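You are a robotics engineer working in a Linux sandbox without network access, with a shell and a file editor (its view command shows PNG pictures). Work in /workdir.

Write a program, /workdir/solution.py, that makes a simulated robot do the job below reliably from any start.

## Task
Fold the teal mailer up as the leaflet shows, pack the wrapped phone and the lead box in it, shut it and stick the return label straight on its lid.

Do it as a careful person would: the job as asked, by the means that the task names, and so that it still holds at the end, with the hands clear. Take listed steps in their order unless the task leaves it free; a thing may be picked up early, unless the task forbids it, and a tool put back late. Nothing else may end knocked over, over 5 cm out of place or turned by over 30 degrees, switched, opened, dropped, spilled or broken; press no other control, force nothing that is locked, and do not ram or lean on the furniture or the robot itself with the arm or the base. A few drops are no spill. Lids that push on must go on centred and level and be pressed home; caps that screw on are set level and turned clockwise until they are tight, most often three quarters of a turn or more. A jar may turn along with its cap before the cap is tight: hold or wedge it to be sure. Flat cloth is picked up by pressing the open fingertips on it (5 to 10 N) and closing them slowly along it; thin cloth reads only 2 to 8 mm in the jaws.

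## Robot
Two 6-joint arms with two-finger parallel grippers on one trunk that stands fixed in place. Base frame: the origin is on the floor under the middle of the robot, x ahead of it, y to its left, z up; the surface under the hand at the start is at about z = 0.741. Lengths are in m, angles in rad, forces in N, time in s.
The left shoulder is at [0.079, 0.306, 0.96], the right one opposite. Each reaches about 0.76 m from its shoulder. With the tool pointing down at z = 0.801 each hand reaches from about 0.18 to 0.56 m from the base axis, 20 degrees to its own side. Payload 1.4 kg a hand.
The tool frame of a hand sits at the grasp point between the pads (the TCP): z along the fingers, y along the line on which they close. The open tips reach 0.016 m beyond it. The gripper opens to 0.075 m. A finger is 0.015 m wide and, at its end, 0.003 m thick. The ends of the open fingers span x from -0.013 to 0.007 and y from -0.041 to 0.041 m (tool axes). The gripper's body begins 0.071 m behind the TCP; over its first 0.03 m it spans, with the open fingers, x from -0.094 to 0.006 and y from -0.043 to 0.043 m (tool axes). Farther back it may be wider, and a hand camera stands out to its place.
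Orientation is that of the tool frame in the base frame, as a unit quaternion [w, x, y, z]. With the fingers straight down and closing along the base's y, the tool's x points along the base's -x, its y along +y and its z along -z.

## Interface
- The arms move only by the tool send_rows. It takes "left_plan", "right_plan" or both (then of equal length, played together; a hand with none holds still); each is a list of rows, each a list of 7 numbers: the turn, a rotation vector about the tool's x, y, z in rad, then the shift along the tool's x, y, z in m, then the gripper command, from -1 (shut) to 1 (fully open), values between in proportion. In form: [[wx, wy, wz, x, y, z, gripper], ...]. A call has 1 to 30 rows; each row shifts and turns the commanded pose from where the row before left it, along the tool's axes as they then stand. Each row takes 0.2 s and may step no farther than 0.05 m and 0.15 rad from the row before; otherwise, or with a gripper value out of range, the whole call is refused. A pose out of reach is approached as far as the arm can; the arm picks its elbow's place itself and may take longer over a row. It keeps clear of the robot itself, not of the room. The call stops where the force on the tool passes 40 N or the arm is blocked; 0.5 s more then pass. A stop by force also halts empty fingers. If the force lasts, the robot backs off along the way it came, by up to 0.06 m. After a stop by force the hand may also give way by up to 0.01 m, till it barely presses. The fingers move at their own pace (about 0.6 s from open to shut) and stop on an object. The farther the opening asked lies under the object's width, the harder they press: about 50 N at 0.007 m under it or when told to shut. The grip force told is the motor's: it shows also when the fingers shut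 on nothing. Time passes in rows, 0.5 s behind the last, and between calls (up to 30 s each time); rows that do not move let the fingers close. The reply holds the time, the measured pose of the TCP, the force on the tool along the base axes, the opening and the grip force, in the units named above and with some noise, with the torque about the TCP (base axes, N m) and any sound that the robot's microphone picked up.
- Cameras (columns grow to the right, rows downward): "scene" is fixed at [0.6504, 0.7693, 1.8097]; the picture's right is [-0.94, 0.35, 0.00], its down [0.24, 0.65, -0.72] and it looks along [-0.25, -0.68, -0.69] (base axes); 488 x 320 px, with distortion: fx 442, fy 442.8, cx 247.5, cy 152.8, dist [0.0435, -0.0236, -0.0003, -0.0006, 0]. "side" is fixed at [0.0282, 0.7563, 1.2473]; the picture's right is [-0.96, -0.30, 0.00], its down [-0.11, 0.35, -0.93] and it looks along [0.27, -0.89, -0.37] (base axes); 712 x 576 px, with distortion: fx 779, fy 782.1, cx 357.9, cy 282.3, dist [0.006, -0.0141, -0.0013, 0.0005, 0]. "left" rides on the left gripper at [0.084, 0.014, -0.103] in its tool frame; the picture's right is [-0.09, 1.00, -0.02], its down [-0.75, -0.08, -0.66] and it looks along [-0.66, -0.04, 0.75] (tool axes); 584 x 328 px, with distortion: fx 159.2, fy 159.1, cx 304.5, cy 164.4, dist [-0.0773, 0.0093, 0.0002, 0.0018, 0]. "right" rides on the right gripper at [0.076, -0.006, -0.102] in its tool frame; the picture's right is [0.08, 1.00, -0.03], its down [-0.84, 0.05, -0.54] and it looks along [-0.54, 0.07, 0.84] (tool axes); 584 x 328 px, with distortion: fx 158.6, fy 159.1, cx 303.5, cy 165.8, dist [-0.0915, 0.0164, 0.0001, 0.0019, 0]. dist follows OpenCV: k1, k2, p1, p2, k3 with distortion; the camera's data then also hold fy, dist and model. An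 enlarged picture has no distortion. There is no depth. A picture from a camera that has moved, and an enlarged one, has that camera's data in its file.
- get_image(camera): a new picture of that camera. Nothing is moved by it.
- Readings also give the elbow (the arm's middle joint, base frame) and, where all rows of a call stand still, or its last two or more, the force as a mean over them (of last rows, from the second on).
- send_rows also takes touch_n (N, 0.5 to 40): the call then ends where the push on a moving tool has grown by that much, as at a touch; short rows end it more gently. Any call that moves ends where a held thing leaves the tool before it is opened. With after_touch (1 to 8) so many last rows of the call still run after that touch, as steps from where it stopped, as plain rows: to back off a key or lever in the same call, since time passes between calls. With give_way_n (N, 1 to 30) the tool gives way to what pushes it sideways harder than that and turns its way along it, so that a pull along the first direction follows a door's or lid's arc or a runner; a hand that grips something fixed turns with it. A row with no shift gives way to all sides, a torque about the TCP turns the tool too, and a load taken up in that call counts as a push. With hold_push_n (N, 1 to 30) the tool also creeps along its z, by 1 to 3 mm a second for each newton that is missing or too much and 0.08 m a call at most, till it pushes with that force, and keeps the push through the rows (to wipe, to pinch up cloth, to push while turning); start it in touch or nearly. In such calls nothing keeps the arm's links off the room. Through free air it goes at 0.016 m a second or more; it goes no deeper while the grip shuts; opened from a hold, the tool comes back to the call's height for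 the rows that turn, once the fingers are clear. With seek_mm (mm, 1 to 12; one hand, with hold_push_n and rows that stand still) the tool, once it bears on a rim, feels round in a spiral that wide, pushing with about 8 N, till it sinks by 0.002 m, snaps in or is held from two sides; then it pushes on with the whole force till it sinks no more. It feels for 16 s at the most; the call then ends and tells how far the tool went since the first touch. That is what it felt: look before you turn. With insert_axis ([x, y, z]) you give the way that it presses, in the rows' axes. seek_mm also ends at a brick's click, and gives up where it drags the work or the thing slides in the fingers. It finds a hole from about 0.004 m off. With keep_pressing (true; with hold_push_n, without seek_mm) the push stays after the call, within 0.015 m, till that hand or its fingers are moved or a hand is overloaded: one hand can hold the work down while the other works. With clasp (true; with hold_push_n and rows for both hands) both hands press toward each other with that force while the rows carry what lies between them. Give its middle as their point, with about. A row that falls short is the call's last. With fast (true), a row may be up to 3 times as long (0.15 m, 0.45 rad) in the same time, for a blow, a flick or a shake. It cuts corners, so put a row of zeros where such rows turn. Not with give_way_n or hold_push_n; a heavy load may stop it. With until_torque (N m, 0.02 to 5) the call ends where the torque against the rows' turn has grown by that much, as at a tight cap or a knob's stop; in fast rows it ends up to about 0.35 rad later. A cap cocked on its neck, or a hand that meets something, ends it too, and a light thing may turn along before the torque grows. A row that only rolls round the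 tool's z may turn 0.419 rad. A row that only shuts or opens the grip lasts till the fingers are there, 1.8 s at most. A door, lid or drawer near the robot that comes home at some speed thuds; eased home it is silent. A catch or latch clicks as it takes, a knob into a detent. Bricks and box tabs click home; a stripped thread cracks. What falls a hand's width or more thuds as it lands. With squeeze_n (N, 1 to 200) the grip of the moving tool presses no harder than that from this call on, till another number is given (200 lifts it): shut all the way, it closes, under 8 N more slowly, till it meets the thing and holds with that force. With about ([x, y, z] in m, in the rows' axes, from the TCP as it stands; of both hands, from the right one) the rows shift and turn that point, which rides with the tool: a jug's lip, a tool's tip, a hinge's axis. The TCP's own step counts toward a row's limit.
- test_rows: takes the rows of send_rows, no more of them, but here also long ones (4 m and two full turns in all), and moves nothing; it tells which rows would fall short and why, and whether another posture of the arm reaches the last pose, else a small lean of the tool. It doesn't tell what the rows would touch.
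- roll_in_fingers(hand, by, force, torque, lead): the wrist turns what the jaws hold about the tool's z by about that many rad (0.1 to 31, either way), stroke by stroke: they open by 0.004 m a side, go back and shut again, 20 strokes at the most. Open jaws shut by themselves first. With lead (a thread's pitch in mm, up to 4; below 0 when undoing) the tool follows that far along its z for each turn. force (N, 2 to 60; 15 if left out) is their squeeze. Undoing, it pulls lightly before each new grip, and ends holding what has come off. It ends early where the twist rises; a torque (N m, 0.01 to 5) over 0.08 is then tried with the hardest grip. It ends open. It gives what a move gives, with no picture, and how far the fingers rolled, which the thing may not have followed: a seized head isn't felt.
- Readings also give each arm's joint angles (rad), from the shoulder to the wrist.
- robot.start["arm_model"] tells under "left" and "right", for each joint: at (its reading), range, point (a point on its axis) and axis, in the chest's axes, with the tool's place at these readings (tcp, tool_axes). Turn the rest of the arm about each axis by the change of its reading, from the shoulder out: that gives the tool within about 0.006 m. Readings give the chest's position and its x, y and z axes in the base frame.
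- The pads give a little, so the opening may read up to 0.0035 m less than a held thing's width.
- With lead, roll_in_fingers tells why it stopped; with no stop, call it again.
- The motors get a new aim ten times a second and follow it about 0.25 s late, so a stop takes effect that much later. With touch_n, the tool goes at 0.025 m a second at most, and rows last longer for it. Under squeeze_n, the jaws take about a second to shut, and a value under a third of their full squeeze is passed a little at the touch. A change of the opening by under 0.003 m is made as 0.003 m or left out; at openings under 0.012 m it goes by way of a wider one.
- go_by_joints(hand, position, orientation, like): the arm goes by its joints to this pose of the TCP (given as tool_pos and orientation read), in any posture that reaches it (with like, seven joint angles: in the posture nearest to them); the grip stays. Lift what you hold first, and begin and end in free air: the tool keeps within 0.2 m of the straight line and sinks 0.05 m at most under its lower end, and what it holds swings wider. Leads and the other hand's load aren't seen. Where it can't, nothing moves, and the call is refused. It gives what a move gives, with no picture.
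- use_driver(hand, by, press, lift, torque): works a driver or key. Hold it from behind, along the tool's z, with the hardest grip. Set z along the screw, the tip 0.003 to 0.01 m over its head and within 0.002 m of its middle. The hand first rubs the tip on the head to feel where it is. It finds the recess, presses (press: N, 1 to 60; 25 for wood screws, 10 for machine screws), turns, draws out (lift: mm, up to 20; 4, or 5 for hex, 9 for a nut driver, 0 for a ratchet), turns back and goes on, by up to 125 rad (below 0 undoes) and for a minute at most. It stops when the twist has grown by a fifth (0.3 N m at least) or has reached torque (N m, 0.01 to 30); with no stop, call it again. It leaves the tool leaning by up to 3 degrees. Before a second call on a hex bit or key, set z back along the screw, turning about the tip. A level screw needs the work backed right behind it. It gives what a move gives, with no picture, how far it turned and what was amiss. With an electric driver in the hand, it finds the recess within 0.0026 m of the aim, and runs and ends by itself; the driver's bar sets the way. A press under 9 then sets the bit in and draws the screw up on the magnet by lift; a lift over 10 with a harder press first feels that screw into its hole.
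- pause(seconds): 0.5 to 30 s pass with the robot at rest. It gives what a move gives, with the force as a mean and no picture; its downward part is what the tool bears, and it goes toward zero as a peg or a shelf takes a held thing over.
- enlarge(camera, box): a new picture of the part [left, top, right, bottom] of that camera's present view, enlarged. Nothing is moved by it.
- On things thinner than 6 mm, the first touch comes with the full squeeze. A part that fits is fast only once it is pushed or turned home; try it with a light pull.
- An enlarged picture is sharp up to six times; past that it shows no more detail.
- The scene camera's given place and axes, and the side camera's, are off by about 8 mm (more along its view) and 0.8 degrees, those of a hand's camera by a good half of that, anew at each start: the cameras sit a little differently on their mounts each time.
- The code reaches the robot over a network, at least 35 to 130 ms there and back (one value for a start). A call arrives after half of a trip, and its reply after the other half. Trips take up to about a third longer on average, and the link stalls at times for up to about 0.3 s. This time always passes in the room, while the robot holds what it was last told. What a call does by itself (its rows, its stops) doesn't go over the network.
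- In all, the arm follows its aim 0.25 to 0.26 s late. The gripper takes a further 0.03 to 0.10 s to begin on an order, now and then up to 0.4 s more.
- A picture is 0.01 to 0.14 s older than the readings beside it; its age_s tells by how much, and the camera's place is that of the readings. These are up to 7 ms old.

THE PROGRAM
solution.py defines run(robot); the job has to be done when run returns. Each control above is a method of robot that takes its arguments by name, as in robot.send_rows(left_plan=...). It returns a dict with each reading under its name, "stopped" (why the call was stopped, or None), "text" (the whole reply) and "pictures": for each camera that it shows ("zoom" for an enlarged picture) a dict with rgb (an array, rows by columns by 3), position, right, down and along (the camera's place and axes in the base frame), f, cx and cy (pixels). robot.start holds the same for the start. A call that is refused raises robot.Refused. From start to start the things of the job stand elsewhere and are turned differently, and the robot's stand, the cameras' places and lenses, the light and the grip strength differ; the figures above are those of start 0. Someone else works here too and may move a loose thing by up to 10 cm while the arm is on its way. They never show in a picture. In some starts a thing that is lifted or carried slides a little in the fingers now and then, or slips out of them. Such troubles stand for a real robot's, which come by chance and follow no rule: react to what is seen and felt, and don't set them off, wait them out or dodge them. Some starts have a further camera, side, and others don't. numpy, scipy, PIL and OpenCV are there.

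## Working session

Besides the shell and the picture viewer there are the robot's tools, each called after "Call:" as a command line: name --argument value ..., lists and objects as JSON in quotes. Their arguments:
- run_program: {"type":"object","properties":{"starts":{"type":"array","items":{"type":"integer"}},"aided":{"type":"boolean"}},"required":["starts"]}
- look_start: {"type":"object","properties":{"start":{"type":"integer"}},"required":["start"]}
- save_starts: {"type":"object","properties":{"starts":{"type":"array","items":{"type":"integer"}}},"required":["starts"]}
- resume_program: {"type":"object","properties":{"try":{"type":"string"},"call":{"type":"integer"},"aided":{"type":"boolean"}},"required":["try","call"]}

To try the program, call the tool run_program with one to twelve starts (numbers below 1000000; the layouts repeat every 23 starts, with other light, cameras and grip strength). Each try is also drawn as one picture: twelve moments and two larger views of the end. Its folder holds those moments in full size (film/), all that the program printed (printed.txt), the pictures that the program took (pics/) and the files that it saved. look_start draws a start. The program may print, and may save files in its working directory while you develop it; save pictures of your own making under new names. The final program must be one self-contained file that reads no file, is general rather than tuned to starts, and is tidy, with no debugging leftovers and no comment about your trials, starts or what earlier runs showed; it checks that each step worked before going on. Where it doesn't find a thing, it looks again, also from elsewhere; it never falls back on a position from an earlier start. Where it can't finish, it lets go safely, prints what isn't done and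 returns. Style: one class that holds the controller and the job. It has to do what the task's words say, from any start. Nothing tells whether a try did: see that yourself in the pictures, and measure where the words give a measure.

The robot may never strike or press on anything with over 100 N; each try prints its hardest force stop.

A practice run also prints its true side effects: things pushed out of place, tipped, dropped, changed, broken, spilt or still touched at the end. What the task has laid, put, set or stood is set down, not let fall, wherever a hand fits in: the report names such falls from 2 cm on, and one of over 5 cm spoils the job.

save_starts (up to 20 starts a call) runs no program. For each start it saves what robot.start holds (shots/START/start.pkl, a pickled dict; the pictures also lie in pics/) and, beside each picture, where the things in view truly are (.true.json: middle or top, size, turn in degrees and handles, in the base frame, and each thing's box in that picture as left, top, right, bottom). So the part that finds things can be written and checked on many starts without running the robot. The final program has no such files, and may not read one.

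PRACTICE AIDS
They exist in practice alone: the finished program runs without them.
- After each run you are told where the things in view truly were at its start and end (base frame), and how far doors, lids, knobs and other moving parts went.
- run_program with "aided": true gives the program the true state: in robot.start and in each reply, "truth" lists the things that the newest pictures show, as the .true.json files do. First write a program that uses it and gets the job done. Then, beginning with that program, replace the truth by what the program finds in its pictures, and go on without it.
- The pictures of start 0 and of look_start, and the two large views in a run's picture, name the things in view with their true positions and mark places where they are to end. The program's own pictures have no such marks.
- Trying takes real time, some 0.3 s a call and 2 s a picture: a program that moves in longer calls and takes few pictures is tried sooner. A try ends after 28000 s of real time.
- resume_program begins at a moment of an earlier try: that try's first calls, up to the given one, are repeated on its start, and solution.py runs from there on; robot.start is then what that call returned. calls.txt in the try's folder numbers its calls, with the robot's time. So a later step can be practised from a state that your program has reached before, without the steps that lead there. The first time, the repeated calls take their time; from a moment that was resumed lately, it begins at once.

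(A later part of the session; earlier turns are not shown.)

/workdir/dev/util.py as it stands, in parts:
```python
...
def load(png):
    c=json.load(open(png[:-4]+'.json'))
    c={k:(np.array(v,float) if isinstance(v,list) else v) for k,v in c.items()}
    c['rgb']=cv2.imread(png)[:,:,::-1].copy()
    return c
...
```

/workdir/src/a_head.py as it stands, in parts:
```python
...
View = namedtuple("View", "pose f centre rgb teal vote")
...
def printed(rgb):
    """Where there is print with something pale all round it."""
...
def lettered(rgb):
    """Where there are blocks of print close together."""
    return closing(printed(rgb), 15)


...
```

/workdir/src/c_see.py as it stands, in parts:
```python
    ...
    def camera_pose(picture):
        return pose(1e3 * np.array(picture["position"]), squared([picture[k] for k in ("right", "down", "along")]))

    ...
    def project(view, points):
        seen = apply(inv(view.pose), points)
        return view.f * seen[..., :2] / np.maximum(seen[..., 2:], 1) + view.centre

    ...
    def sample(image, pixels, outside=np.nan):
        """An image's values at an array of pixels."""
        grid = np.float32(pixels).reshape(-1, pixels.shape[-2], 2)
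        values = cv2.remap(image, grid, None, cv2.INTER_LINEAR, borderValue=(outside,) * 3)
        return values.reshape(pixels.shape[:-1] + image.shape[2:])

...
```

View /workdir/view/a.png

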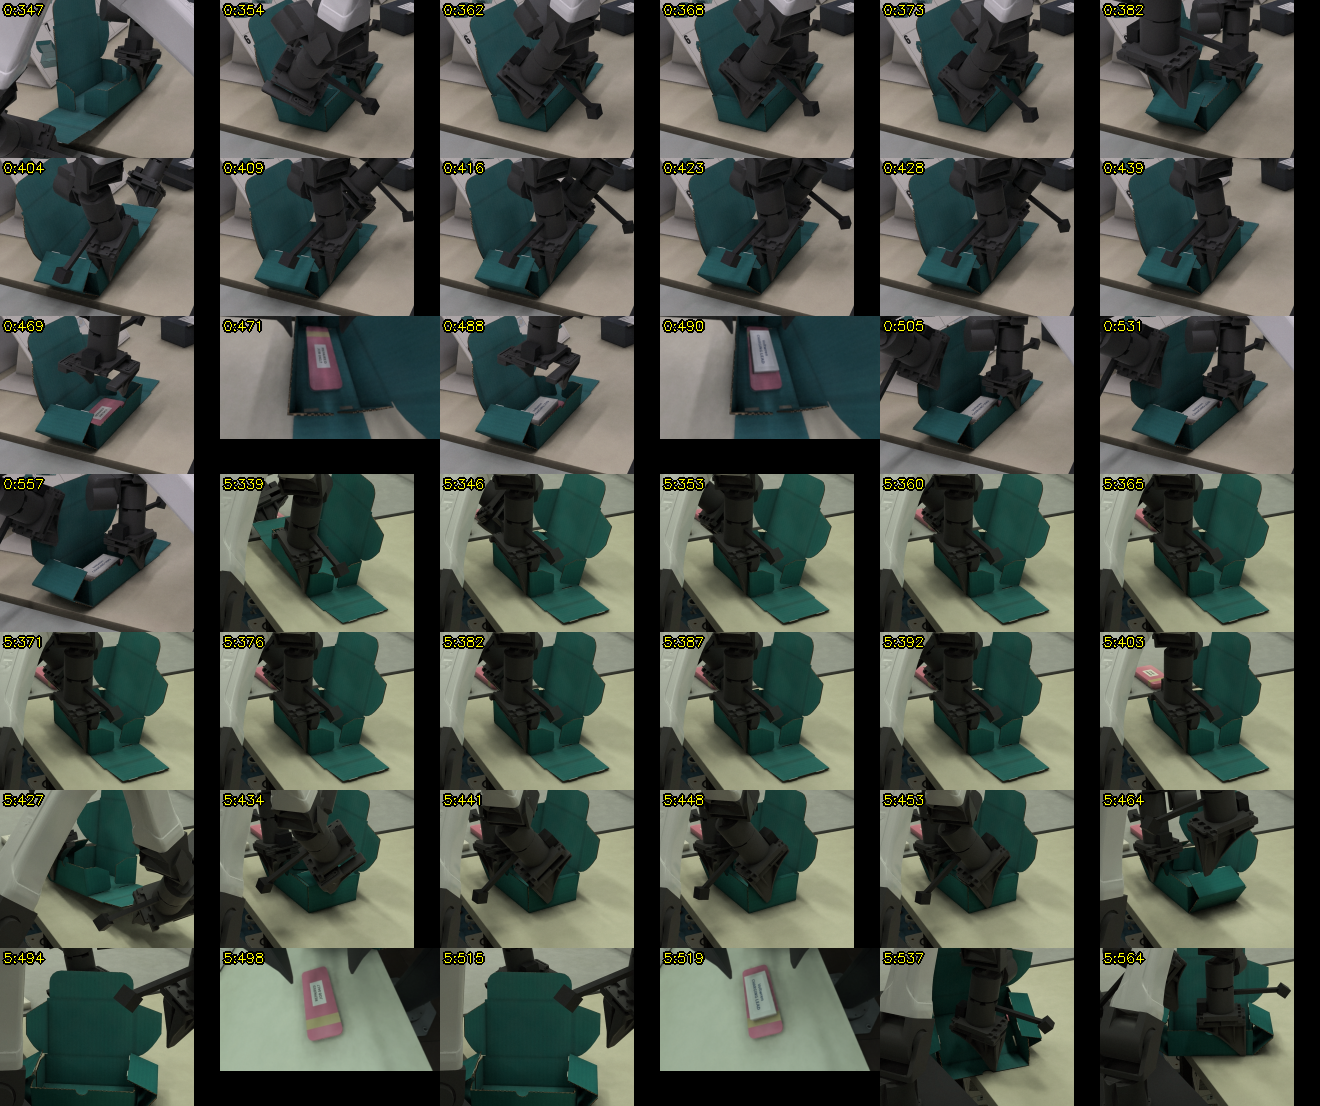

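```bash
cd /workdir; ls runs/088_start10/pics | sed -n '55,66p' | tr '\n' ' '; dev/T <<'E'
import json
j=job('088_start10','calibrate')
fs=sorted(glob.glob('/workdir/runs/088_start10/pics/*zoom.png'))[26:26+24]
T=[];M=[]
for k in range(0,24,4):
    V=[]
    for f in fs[k:k+4]:
        c=json.load(open(f[:-4]+'.json'));rgb=cv2.GaussianBlur(cv2.imread(f)[...,::-1].astype(np.float32),(0,0),.7)
        V.append(View(j.camera_pose(c),c['f'],np.array([c['cx'],c['cy']]),rgb,0,0))
    st=np.arange(-100,101.);g=np.dstack([*np.meshgrid(st,st),np.zeros((201,201))])+(481,-386,824)
    rgb=cv2.GaussianBlur(np.max([j.sample(v.rgb,j.project(v,g),0) for v in V],axis=0),(0,0),.7)
    T.append(np.uint8(rgb[...,::-1]));M.append(np.dstack([printed(rgb)*120+lettered(rgb)*120]*3))
cv2.imwrite('/workdir/view/a.png',np.vstack([np.hstack(T),np.hstack(M)]))
E
```

```text
054_zoom.json 054_zoom.png 057_zoom.json 057_zoom.png 059_zoom.json 059_zoom.png 062_zoom.json 062_zoom.png 064_zoom.json 064_zoom.png 070_zoom.json 070_zoom.png 
```

View /workdir/view/a.png

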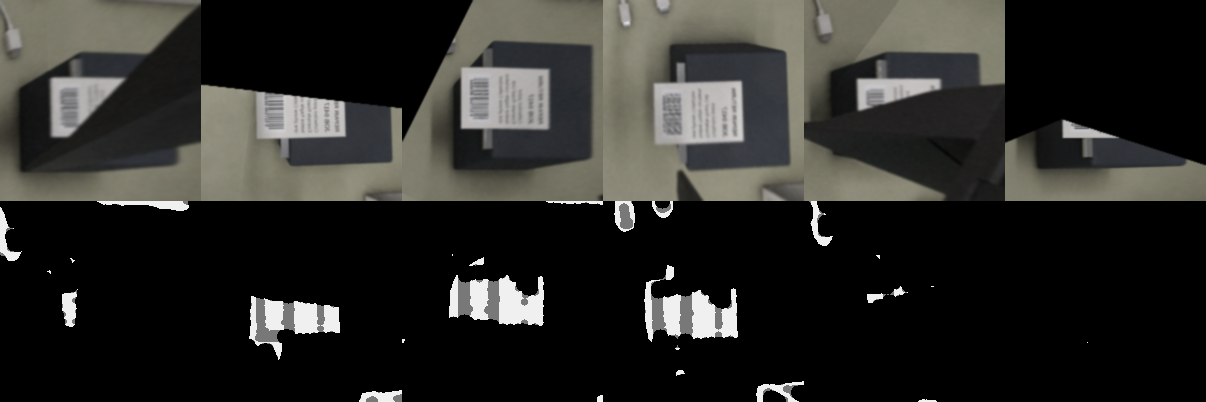

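```bash
cd /workdir/src; wc -l *.py; cat a_head.py b_ctl.py
```

```text
   281 a_head.py
   272 b_ctl.py
    18 build.py
   274 c_see.py
   138 d_things.py
   107 dev.py
   402 e_fold.py
    95 f_label.py
    68 g_job.py
  1538 lib.py
    89 off.py
     7 rep.py
    11 tfind.py
    14 tlook.py
    14 tmp0.py
     8 x_exp.py
  3336 total
"""Fold the teal mailer, pack it, shut it and stick the return label on its lid.

Lengths are in mm and angles in degrees, except joint angles and rotation vectors (rad).
The mailer's frame lies in the middle of its base: u to the right, v toward the lid, w up.
A hand's pose is that of the point between its fingertips.
"""
import re
from collections import namedtuple
from itertools import product
from types import SimpleNamespace

import cv2
import numpy as np
from numpy.linalg import inv, norm
from scipy.optimize import least_squares
from scipy.spatial.transform import Rotation

# ---------------------------------------------------------------- geometry


def sin(degrees):
    return np.sin(np.radians(degrees))


def cos(degrees):
    return np.cos(np.radians(degrees))


def rot(vector):
    return cv2.Rodrigues(np.array(vector, float))[0]


def log(matrix):
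    return Rotation.from_matrix(matrix).as_rotvec()


def rx(degrees):
    return rot([np.radians(degrees), 0, 0])


def ry(degrees):
    return rot([0, np.radians(degrees), 0])


def rz(degrees):
    return rot([0, 0, np.radians(degrees)])


def pose(place=(0, 0, 0), axes=np.eye(3)):
    frame = np.eye(4)
    frame[:3, :3], frame[:3, 3] = axes, place
    return frame


def twist(six):
    return pose(six[:3], rot(six[3:6]))


def untwist(frame):
    return np.r_[frame[:3, 3], log(frame[:3, :3])]


def apply(frame, points):
    return np.asarray(points, float) @ frame[:3, :3].T + frame[:3, 3]


def squared(axes):
    """The rotation nearest to three rounded axes."""
    left, _, right = np.linalg.svd(np.array(axes, float).T)
    return left @ right


def heading(frame):
    return np.degrees(np.arctan2(frame[1, 0], frame[0, 0]))


def wrap(degrees, period=360):
    return (degrees + period / 2) % period - period / 2


def blend(first, second, share):
    turn = log(first[:3, :3].T @ second[:3, :3])
    return pose(first[:3, 3] + share * (second - first)[:3, 3], first[:3, :3] @ rot(share * turn))


def raised(frame, height):
    return pose((0, 0, height)) @ frame


def lattice(low, high, spacing):
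    return np.array(list(product(*[np.linspace(a, b, 1 + int(np.ceil((b - a) / spacing))) for a, b in zip(low, high)])))


def clearance(points, top, size):
    """How far points stay from a cuboid that is given by the pose of its top; below 0 inside it."""
    beyond = abs(apply(inv(top), points) + (0, 0, size[2] / 2)) - np.divide(size, 2)
    return (norm(np.maximum(beyond, 0), axis=1) + np.minimum(beyond.max(1), 0)).min()


def footprint(top, size):
    return apply(top, lattice((-size[0] / 2, -size[1] / 2, -size[2]), (size[0] / 2, size[1] / 2, -size[2]), 15))


# ---------------------------------------------------------------- the robot

HANDS = ("left", "right")
SIDE = {"left": -1, "right": 1}
OTHER = {"left": "right", "right": "left"}
JOINTS = [0, 1, 3, 4, 5, 6]
TIP = pose((0, 0, 16))
WRIST = (-44, 0, -182)
OPEN = 75
STAND = pose((0, 0, 850)), (286, 720, 850)  # the top and the size of what the arms stand on
STRETCHED = 0.55  # the elbow's angle where the arm is all but straight
DOWN = np.array([[0., -1, 0], [-1, 0, 0], [0, 0, -1]])  # in u, v, w: the camera toward the robot
STIFFNESS = np.array([80, 80, 80, 10, 10, 10]) * 1e3  # N mm / rad
DEAD_BAND = np.array([7, 19, 13, 12, 14, 13]) * 1e-3  # rad by which friction holds a joint back
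LAG = np.array([0, 0, 0, 0.45, 0.45, 0.45])  # rows by which the wrist trails the other joints
LINK_MASS = np.array([1.47, 0.98, 0.47, 0.4, 0.6])
# Usual size of an arm's errors: joint zeros, sag per N m, gear scale, backlash, camera mount.
ERROR_SIZE = np.array([[0.03] * 6, [0.003] * 3 + [0.02] * 3, [0.008] * 6, [0.002] * 6,
                       [4] * 3 + [0.008] * 3])

FINGER = [(0, -6, 2.3), (-14, -18, 4.5), (-28, -30, 6.7), (-47, -47, 14), (-61, -70, 20), (-70, -98, 24)]  # z, x, thickness
FINGER = np.array([(x, y, z) for z in np.arange(0, -71, -3.5)
                   for edge, thick in [[np.interp(-z, -np.array(FINGER)[:, 0], np.array(FINGER)[:, k]) for k in (1, 2)]]
                   for x in np.linspace(edge, 6, 2 - int(edge / 10)) for y in (0, thick)])
HAND_BODY = np.vstack([lattice((-98, -41, -108), (6, 41, -86), 25), lattice((-70, -26, -210), (-18, 26, -130), 26),
                       lattice((70, -25, -150), (103, 25, -112), 40)])

Aim = namedtuple("Aim", "pose gap push", defaults=(None, (0, 0, 0)))
View = namedtuple("View", "pose f centre rgb teal vote")

# ---------------------------------------------------------------- the mailer

CARD = 0.75  # half the card's thickness
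Panel = namedtuple("Panel", "parent hinge outward outline")


def cut_blank():
    """The panels of the flat blank, parents first."""
    def across(half):
        return half + [(-u, v) for u, v in half[::-1]]

    def along(half):
        return half + [(u, -v) for u, v in half[::-1]]

    ear = [(88.5, 58.5), (135.8, 58.5), (140, 62.6), (140, 96.5), (114.8, 110.5), (88.5, 112.2)]
    wing = [(82.5, 116.6), (91, 117.7), (99.3, 121.5), (107.5, 128.1), (115.7, 136.9), (124, 148.6),
            (132.3, 162.6), (132.3, 201.3), (82.5, 219.3)]
    front = [(88.5, -56), (88.5, -113.6), (10.5, -113.6), (9, -108.5), (5.2, -104.5), (1, -103.2)]
    tuck = [(78.3, 224), (78.3, 255), (76.8, 263.3), (72.6, 270.1), (65.7, 274.7), (57.5, 276.3)]
    panels = {
        "base": Panel(None, (0, 0), (0, 0), across([(90.8, -56), (90.8, 56)])),
        "front wall": Panel("base", (0, -56), (0, -1), across(front)),
        "back wall": Panel("base", (0, 56), (0, 1), across([(88.5, 56), (88.5, 114)])),
        "lid": Panel("back wall", (0, 114), (0, 1), across([(82.5, 114), (82.5, 224)])),
        "tuck flap": Panel("lid", (0, 224), (0, 1), across(tuck))}
    for side, sign in SIDE.items():
        for name, parent, outline in (
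                ("front ear", "front wall", [(u, -v) for u, v in ear]),
                ("back ear", "back wall", ear),
                ("lid wing", "lid", wing),
                ("outer wall", "base", along([(90.8, 56.7), (148.7, 56.7)])),
                ("wall top", side + " outer wall", along([(148.7, 53.8), (153.6, 53.8)])),
                ("inner wall", side + " wall top", along([(153.6, 53.5), (209.4, 50.5)]))):
            outline = [(sign * u, v) for u, v in outline]
            panels[f"{side} {name}"] = Panel(parent, outline[0], (sign, 0), outline)
    return panels


PANELS = cut_blank()
NAMES = list(PANELS)


def panel_frames(folds):
    """For each panel, the motion that takes it from the flat blank to where the folds put it."""
    frames = {None: np.eye(4)}
    for name, panel in PANELS.items():
        turn = rot(np.radians(folds.get(name, 0)) * np.array([panel.outward[1], -panel.outward[0], 0]))
        hinge = np.array([*panel.hinge, 0])
        frames[name] = frames[panel.parent] @ pose(hinge - turn @ hinge, turn)
    return np.array([frames[name] for name in NAMES])


def hangs_on(name, other):
    return name is not None and (name == other or hangs_on(PANELS[name].parent, other))


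def draw_blank():
    chart = np.full((1200, 1200), 255, np.uint8)
    for index, panel in enumerate(PANELS.values()):
        cv2.fillPoly(chart, [np.int32(np.round(np.array(panel.outline) * 2 + 600))], index)
    return chart


CHART = draw_blank()
CARRIES = np.array([[hangs_on(name, other) for name in NAMES] for other in NAMES])


def panel_at(points):
    """The index of the panel at points of the flat blank, 255 beside it."""
    cell = np.clip(points[..., :2] * 2 + 600.5, 0, 1199).astype(int)
    return CHART[cell[..., 1], cell[..., 0]]


def sample_edges(spacing=5):
    """Points on the panels' outlines: place, tangent, outward normal, panel, hinge (0 if cut)."""
    rows = []
    for index, panel in enumerate(PANELS.values()):
        corners = np.c_[panel.outline, np.zeros(len(panel.outline))]
        sense = np.sign(cv2.contourArea(np.float32(panel.outline), True))
        for start, end in zip(corners, np.roll(corners, -1, 0)):
            count = int(norm(end - start) / spacing)
            for k in range(count):
                place = start + (end - start) * (k + 0.5) / count
                tangent = (end - start) / norm(end - start)
                outward = sense * np.cross(tangent, [0, 0, 1])
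                beyond = int(panel_at(place + outward))
                rows.append((place, tangent, outward, index, 0 if beyond == 255 else max(index, beyond)))
    return SimpleNamespace(**dict(zip(("place", "tangent", "outward", "panel", "hinge"),
                                      map(np.array, zip(*rows)))))


EDGES = sample_edges()


# ---------------------------------------------------------------- the loose things


def closing(image, size):
    return cv2.morphologyEx(image, cv2.MORPH_CLOSE, cv2.getStructuringElement(cv2.MORPH_ELLIPSE, (size, size)))


def pink(rgb):
    redness = (rgb[..., 0] - rgb[..., 1]) / (rgb[..., 0] + rgb[..., 1] + 60)
    redness -= np.median(np.r_[0, redness[(rgb.min(2) > 60) & (abs(redness) < 0.1)]])
    return closing(np.uint8(redness > 0.6 * np.median(np.r_[0.15, redness[redness > 0.1]])), 25)


def printed(rgb):
    """Where there is print with something pale all round it."""
    paper = closing(rgb, 13) + 10
    level = paper[..., :2].min(2)
    even = cv2.erode(level, np.ones((7, 7))) > 0.8 * cv2.dilate(level, np.ones((7, 7)))
    pale = (level > 70) & (level > 0.72 * paper[..., :2].max(2))
    return closing(np.uint8(even & pale & (rgb[..., 0] + 10 < 0.92 * paper[..., 0])), 7)


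def lettered(rgb):
    """Where there are blocks of print close together."""
    return closing(printed(rgb), 15)


# A thing is known by a mark on its top: a test for the mark's pixels, and the mark's length and width.
Thing = namedtuple("Thing", "name size mark mark_size squeeze")
PHONE = Thing("wrapped phone", (138, 58, 17), pink, (138, 61), 20)
LEAD_BOX = Thing("lead box", (85, 45, 20), printed, (58, 17), 8)
LABEL = Thing("return label", (90, 60, 75), lettered, (79, 49), 15)
# Where a hand looks for things from: x, y to its own side, height, lean out, lean back, roll.
LOOKOUTS = [(340, 270, 170, 10, 12, 0), (430, 300, 170, 12, 0, 90), (450, 250, 170, 0, 20, 20),
            (400, 400, 190, 0, 0, 90), (320, 330, 130, -5, -5, 30), (330, 210, 130, 15, 0, 60)]


class Unfinished(Exception):
    """A step of the job could not be done."""


class Packer:
    """The controller of both arms, their sight, and the job."""

    def __init__(self, robot):
        self.robot = robot
        self.reply = robot.start
        self.arms = {}
        for hand in HANDS:
            self.set_up_arm(hand)
        self.box = pose((360, -40, 741), rz(-90))
        self.folds = dict.fromkeys(NAMES, 0.0)
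        self.places = {}

    # ------------------------------------------------------------ kinematics

    def set_up_arm(self, hand):
        model = self.reply["arm_model"][hand]
        chest = np.array(self.reply["chest position"])
        axes = np.array(model["axis"])[JOINTS]
        camera = self.robot.get_image(camera=hand)["pictures"][hand]
        self.arms[hand] = SimpleNamespace(
            zero=np.array(model["at"])[JOINTS], limits=np.array(model["range"])[JOINTS].T,
            points=1e3 * (np.array(model["point"])[JOINTS] + chest), axes=axes / norm(axes, axis=1)[:, None],
            tool=pose(1e3 * (model["tcp"] + chest), squared(model["tool_axes"])) @ TIP,
            mount=inv(self.read_pose(hand)) @ self.camera_pose(camera),
            lens=(camera["f"], np.array([camera["cx"], camera["cy"]]), np.array(camera["rgb"].shape[1::-1])),
            errors=np.zeros((5, 6)), base=np.eye(4), gap=OPEN)
        self.resync(hand)

    def read_pose(self, hand):
        w, x, y, z = self.reply[hand + "_orientation"]
        axes = Rotation.from_quat([x, y, z, w]).as_matrix()
        return pose(1e3 * np.array(self.reply[hand + "_tool_pos"]), axes) @ TIP

    def read_joints(self, hand):
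        return np.array(self.reply[hand + "_joint angles"])[JOINTS]

    def resync(self, hand):
        """Take the arm's measured state as the commanded one, as the robot does after a stop."""
        arm = self.arms[hand]
        arm.command, arm.joints, arm.sent = self.read_pose(hand), self.read_joints(hand), self.read_joints(hand)
        arm.sense, arm.push, arm.astray = np.zeros(6), np.zeros(3), False
        arm.goal = self.tip(hand)

    def chain(self, hand, joints):
        """The pose of an ideal arm's hand, and a point and the direction of each joint's axis."""
        arm = self.arms[hand]
        turn, shift, points, axes = np.eye(3), np.zeros(3), np.zeros((6, 3)), np.zeros((6, 3))
        for i in range(6):
            points[i], axes[i] = turn @ arm.points[i] + shift, turn @ arm.axes[i]
            turn = turn @ rot(arm.axes[i] * (joints[i] - arm.zero[i]))
            shift = points[i] - turn @ arm.points[i]
        return pose(shift, turn) @ arm.tool, points, axes

    def jacobian(self, hand, joints):
        frame, points, axes = self.chain(hand, joints)
        return np.vstack([np.cross(axes, frame[:3, 3] - points).T, axes.T])

    def error_terms(self, hand, joints, sense):
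        """What the joints' errors are proportional to: one, load, travel, way of the last move."""
        frame, points, axes = self.chain(hand, joints)
        centres = np.vstack([(points[1:-1] + points[2:]) / 2, apply(frame, (-40, 0, -106))])
        load = np.zeros(6)
        for i in range(1, 6):
            moment = LINK_MASS[i - 1:] @ (centres[i - 1:] - points[i])
            load[i] = 9.81e-3 * (axes[i, 1] * moment[0] - axes[i, 0] * moment[1])
        return np.array([np.ones(6), load, joints - self.arms[hand].zero, sense])

    def tip(self, hand, joints=None):
        """Where the hand truly is at these joint readings (the present ones if left out)."""
        arm = self.arms[hand]
        joints = self.read_joints(hand) if joints is None else joints
        offsets = (arm.errors[:4] * self.error_terms(hand, joints, arm.sense)).sum(0)
        return arm.base @ self.chain(hand, joints + offsets)[0]

    def rough_joints(self, hand, goal):
        mirror = np.array([1, SIDE[hand], 1])
        wrist = mirror * (apply(goal, WRIST) - self.arms[hand].points[0])
        swing = np.arctan2(wrist[1], wrist[0])
        x, _, z = (mirror * goal[:3, :3].T) @ rot([0, 0, swing])
        pitch = np.arctan2(z[0], -z[2])
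        level = -np.array([np.cos(pitch), 0, np.sin(pitch)])
        return [swing, 0.4, 2, np.pi - 2.4 - pitch, np.arccos(z[1]), np.arctan2(x @ np.cross(z, level), x @ level)]

    def solve(self, hand, goal, joints=None):
        """Joint readings that put the hand at a pose; at a joint's limit the orientation gives way."""
        arm = self.arms[hand]
        low, high = arm.limits[0] + 0.05, arm.limits[1] - 0.05
        low[2] = 0.7 * STRETCHED
        joints = np.clip(self.rough_joints(hand, goal) if joints is None else joints, low, high)
        weight = np.array([1, 1, 1, 30, 30, 30])
        for _ in range(30):
            now = self.tip(hand, joints)
            miss = weight * np.r_[(goal - now)[:3, 3], log(goal[:3, :3] @ now[:3, :3].T)]
            slope = weight[:, None] * self.jacobian(hand, joints)
            for _ in range(2):
                step = np.linalg.solve(slope.T @ slope + np.eye(6), slope.T @ miss)
                slope = slope * ~((joints <= low) & (step < 0) | (joints >= high) & (step > 0))
            joints = np.clip(joints + step / max(1, abs(step).max() / 0.4), low, high)
            if abs(step).max() < 1e-3:
                break
        return joints

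    @staticmethod
    def bulk(aim):
        """Points on a hand's fingers, body and camera."""
        finger = FINGER + (0, aim.gap / 2, 0)
        return apply(aim.pose, np.vstack([finger, finger * (1, -1, 1), HAND_BODY]))

    def shortfall(self, hand, goal, push=(0, 0, 0)):
        """By how many mm plus degrees a pose lies beyond easy reach, or too near the robot's stand."""
        joints = self.solve(hand, goal)
        miss = untwist(inv(goal) @ self.tip(hand, joints))
        frame, points, _ = self.chain(hand, joints + push @ self.jacobian(hand, joints)[:3] / STIFFNESS)
        cramped = max(0, 25 - clearance(apply(frame, HAND_BODY), *STAND), 78 - clearance(points[3:4], *STAND))
        return norm(miss[:3]) + np.degrees(norm(miss[3:]) + max(0, STRETCHED - joints[2])) + cramped

    # ------------------------------------------------------------ motion

    def move(self, hand, *aims, speed=100):
        return self.move_both({hand: aims}, speed)

    def move_both(self, paths, speed=100):
        """Take hands through aims on straight lines, in step; False if the robot stopped on the way."""
        tracks = {hand: [] for hand in paths}
        for aims in zip(*paths.values()):
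            legs = {hand: aim if isinstance(aim, Aim) else Aim(aim) for hand, aim in zip(paths, aims)}
            count = max(self.row_count(hand, aim, speed) for hand, aim in legs.items())
            for hand, aim in legs.items():
                tracks[hand] += self.track(hand, aim, count)
        return self.send({hand: self.commands(hand, track) for hand, track in tracks.items()})

    def row_count(self, hand, aim, speed):
        arm = self.arms[hand]
        change = untwist(inv(arm.goal) @ aim.pose)
        closing = 0 if aim.gap is None else abs(aim.gap - arm.gap)
        return int(np.ceil(max(0.5, norm(change[:3]) / (0.2 * speed), closing / min(20, 0.4 * speed),
                               norm(change[3:]) / min(0.13, 0.05 + speed / 2500), norm(aim.push - arm.push) / 4)))

    def track(self, hand, aim, count):
        """Joints, their step, the extra command against friction and load, and the gap, row by row."""
        arm = self.arms[hand]
        start, first = arm.goal, arm.joints
        gap = arm.gap if aim.gap is None else aim.gap
        wide = norm(log(start[:3, :3].T @ aim.pose[:3, :3])) > 1.2
        last = self.solve(hand, aim.pose) if wide else None
        rows = []
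        for share in np.arange(1, count + 1) / count:
            goal = blend(start, aim.pose, share)
            if wide and share < 1:
                goal[:3, :3] = self.tip(hand, first + share * (last - first))[:3, :3]
            step = self.solve(hand, goal, arm.joints) - arm.joints if not np.allclose(start, aim.pose) else np.zeros(6)
            arm.joints = arm.joints + step
            if norm((self.tip(hand, arm.joints) - goal)[:3, 3]) > 25:
                raise Unfinished(f"a place is out of the {hand} arm's reach")
            arm.sense = np.clip(arm.sense + np.clip(step / 0.0015, -1.2, 1.2), -1, 1)
            push = arm.push + share * (aim.push - arm.push)
            extra = arm.sense * DEAD_BAND + push @ self.jacobian(hand, arm.joints)[:3] / STIFFNESS
            rows.append((arm.joints, step, extra, arm.gap + share * (gap - arm.gap)))
        arm.goal, arm.gap, arm.push = aim.pose, gap, np.array(aim.push, float)
        return rows

    def commands(self, hand, track):
        """Commanded joints and gaps; the wrist is led by its lag, and each call is eased out."""
        rows = []
        for k, (joints, step, extra, gap) in enumerate(track):
            if k == len(track) - 1 or len(rows) % 30 == 28:
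                rows += [(joints + extra - (0.3 - LAG * 2 / 3) * step, gap), (joints + extra, gap)]
            else:
                rows.append((joints + extra + LAG * (step + track[k + 1][1]) / 2, gap))
        return rows

    def send(self, plans):
        """Play commanded joints and gaps as rows; go on where a row falls short or a grip is lost."""
        rows, marks = {hand: [] for hand in plans}, []
        for index, steps in enumerate(zip(*plans.values())):
            starts, ends = {hand: self.arms[hand].command @ inv(TIP) for hand in plans}, {}
            for hand, (joints, _) in zip(plans, steps):
                low, high = self.arms[hand].limits
                self.arms[hand].sent = np.clip(joints, low + 0.015, high - 0.015)
                self.arms[hand].command = self.chain(hand, self.arms[hand].sent)[0]
                ends[hand] = self.arms[hand].command @ inv(TIP)
            changes = [untwist(inv(starts[hand]) @ ends[hand]) for hand in plans]
            parts = 1 + int(max(max(norm(c[:3]) / 49, norm(c[3:]) / 0.149) for c in changes))
            stops = [{hand: blend(starts[hand], ends[hand], k / parts) for hand in plans} for k in range(parts + 1)]
            for before, after in zip(stops, stops[1:]):
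                marks.append((index, after))
                for hand, (_, gap) in zip(plans, steps):
                    change = untwist(inv(before[hand]) @ after[hand])
                    rows[hand].append(np.r_[change[3:], change[:3] / 1e3, 2 * gap / OPEN - 1].clip(-1, 1).tolist())
        for k in range(0, len(marks), 30):
            self.reply = self.robot.send_rows(**{hand + "_plan": rows[hand][k:k + 30] for hand in plans})
            slip = re.search(r"row (\d+).*left the tool", self.reply["text"])
            short = re.search(r"(left|right) hand out of reach.*?row (\d+)", self.reply["text"])
            if slip:
                index, rest = marks[k + int(slip[1]) - 1][0], {}
                for hand, arm in self.arms.items():
                    arm.command = self.read_pose(hand)
                    rest[hand] = plans.get(hand, [(arm.sent, arm.gap)] * (marks[-1][0] + 1))[index:]
                return self.send(rest)
            if self.reply["stopped"]:
                for hand in HANDS:
                    self.resync(hand)
                return False
            if short:
                index, reached = marks[k + int(short[2]) - 1]
                for hand in plans:
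                    self.arms[hand].command, self.arms[hand].astray = reached[hand] @ TIP, True
                return self.send({hand: plan[index + 1:] for hand, plan in plans.items()})
        return True

    def settle(self, hand, tolerance=1.2):
        """Work off what friction has left between a free hand and its goal."""
        arm = self.arms[hand]
        trim = np.zeros(6)
        for _ in range(4):
            miss = arm.joints - self.read_joints(hand)
            if norm(self.jacobian(hand, arm.joints)[:3] @ miss) < tolerance:
                break
            sense = np.where(abs(miss) > 0.002, np.sign(miss), arm.sense)
            trim = np.where(sense == arm.sense, trim + 0.8 * miss * (abs(miss) > 0.002), 0)
            arm.sense = sense
            self.send({hand: [(arm.joints + sense * DEAD_BAND + trim, arm.gap)] * 2})

    def grip(self, hand, gap):
        arm = self.arms[hand]
        return self.move(hand, Aim(arm.goal, gap, arm.push))

    def squeeze(self, hand, force, gap=0):
        """Close the fingers with a limited force; the opening that is left."""
        self.arms[hand].gap = gap
        self.reply = self.robot.send_rows(**{hand + "_plan": [[0] * 6 + [2 * gap / OPEN - 1]] * 2}, squeeze_n=force)
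        return self.opening(hand)

    def release(self, hand, gap):
        self.squeeze(hand, 200, gap)

    def opening(self, hand):
        return 1e3 * self.reply[hand + "_finger_gap"]

    def wait(self, seconds):
        self.reply = self.robot.pause(seconds=seconds)

    def at(self, hand, u, v, w, out=0, back=0, roll=0, gap=0, finger=0, push=(0, 0, 0)):
        """An aim in the mailer's frame, mirrored for the left hand, so that u runs to the hand's own side.

        The wrist leans by `out` to that side and by `back` toward the front; `roll` turns the camera
        to that side. The place is that of the outer (finger 1) or inner (-1) pad's end, or of their middle.
        """
        sign = SIDE[hand]
        frame = self.box @ pose((sign * u, v, w), ry(sign * out) @ rx(back) @ rz(sign * roll) @ DOWN)
        return Aim(frame @ pose((0, sign * finger * gap / 2, 0)), gap,
                   self.box[:3, :3] @ np.multiply(push, (sign, 1, 1)))

    def recommand(self, hand):
        """Make the robot's commanded pose the one reckoned here again."""
        arm = self.arms[hand]
        tool = arm.command @ inv(TIP)
        try:
            self.reply = self.robot.go_by_joints(
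                hand=hand, position=(tool[:3, 3] / 1e3).tolist(), like=np.insert(arm.sent, 2, 0).tolist(),
                orientation=np.roll(Rotation.from_matrix(tool[:3, :3]).as_quat(), 1).tolist())
        except self.robot.Refused as why:
            self.note('refused', why)
            arm.command = self.chain(hand, self.read_joints(hand) + arm.sense * DEAD_BAND)[0]
        arm.astray = False

    def fly(self, hand, aim, height):
        """Go up to a height over the table, across, and down to an aim."""
        arm, level = self.arms[hand], self.box[2, 3] + height
        over = [raised(frame, max(0, level - frame[2, 3])) for frame in (arm.goal, aim.pose)]
        if not np.allclose(over[0], arm.goal) or arm.push.any():
            self.move(hand, over[0], speed=200)
        if arm.astray or norm((self.tip(hand) - arm.goal)[:3, 3]) > 12:  # the robot's command is not the one reckoned
            self.note('astray', hand, arm.astray, (self.tip(hand) - arm.goal)[:3, 3])
            self.recommand(hand)
        return self.move(hand, over[0], Aim(over[1], aim.gap), aim, speed=200)

    def rest_pose(self, hand):
        sign = SIDE[hand]
        return pose((330, -30 - 290 * sign, self.box[2, 3] + 210), rz(-90) @ ry(20 * sign) @ rx(10) @ DOWN)

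    def park(self, hand):
        self.fly(hand, Aim(self.rest_pose(hand)), 180)
```

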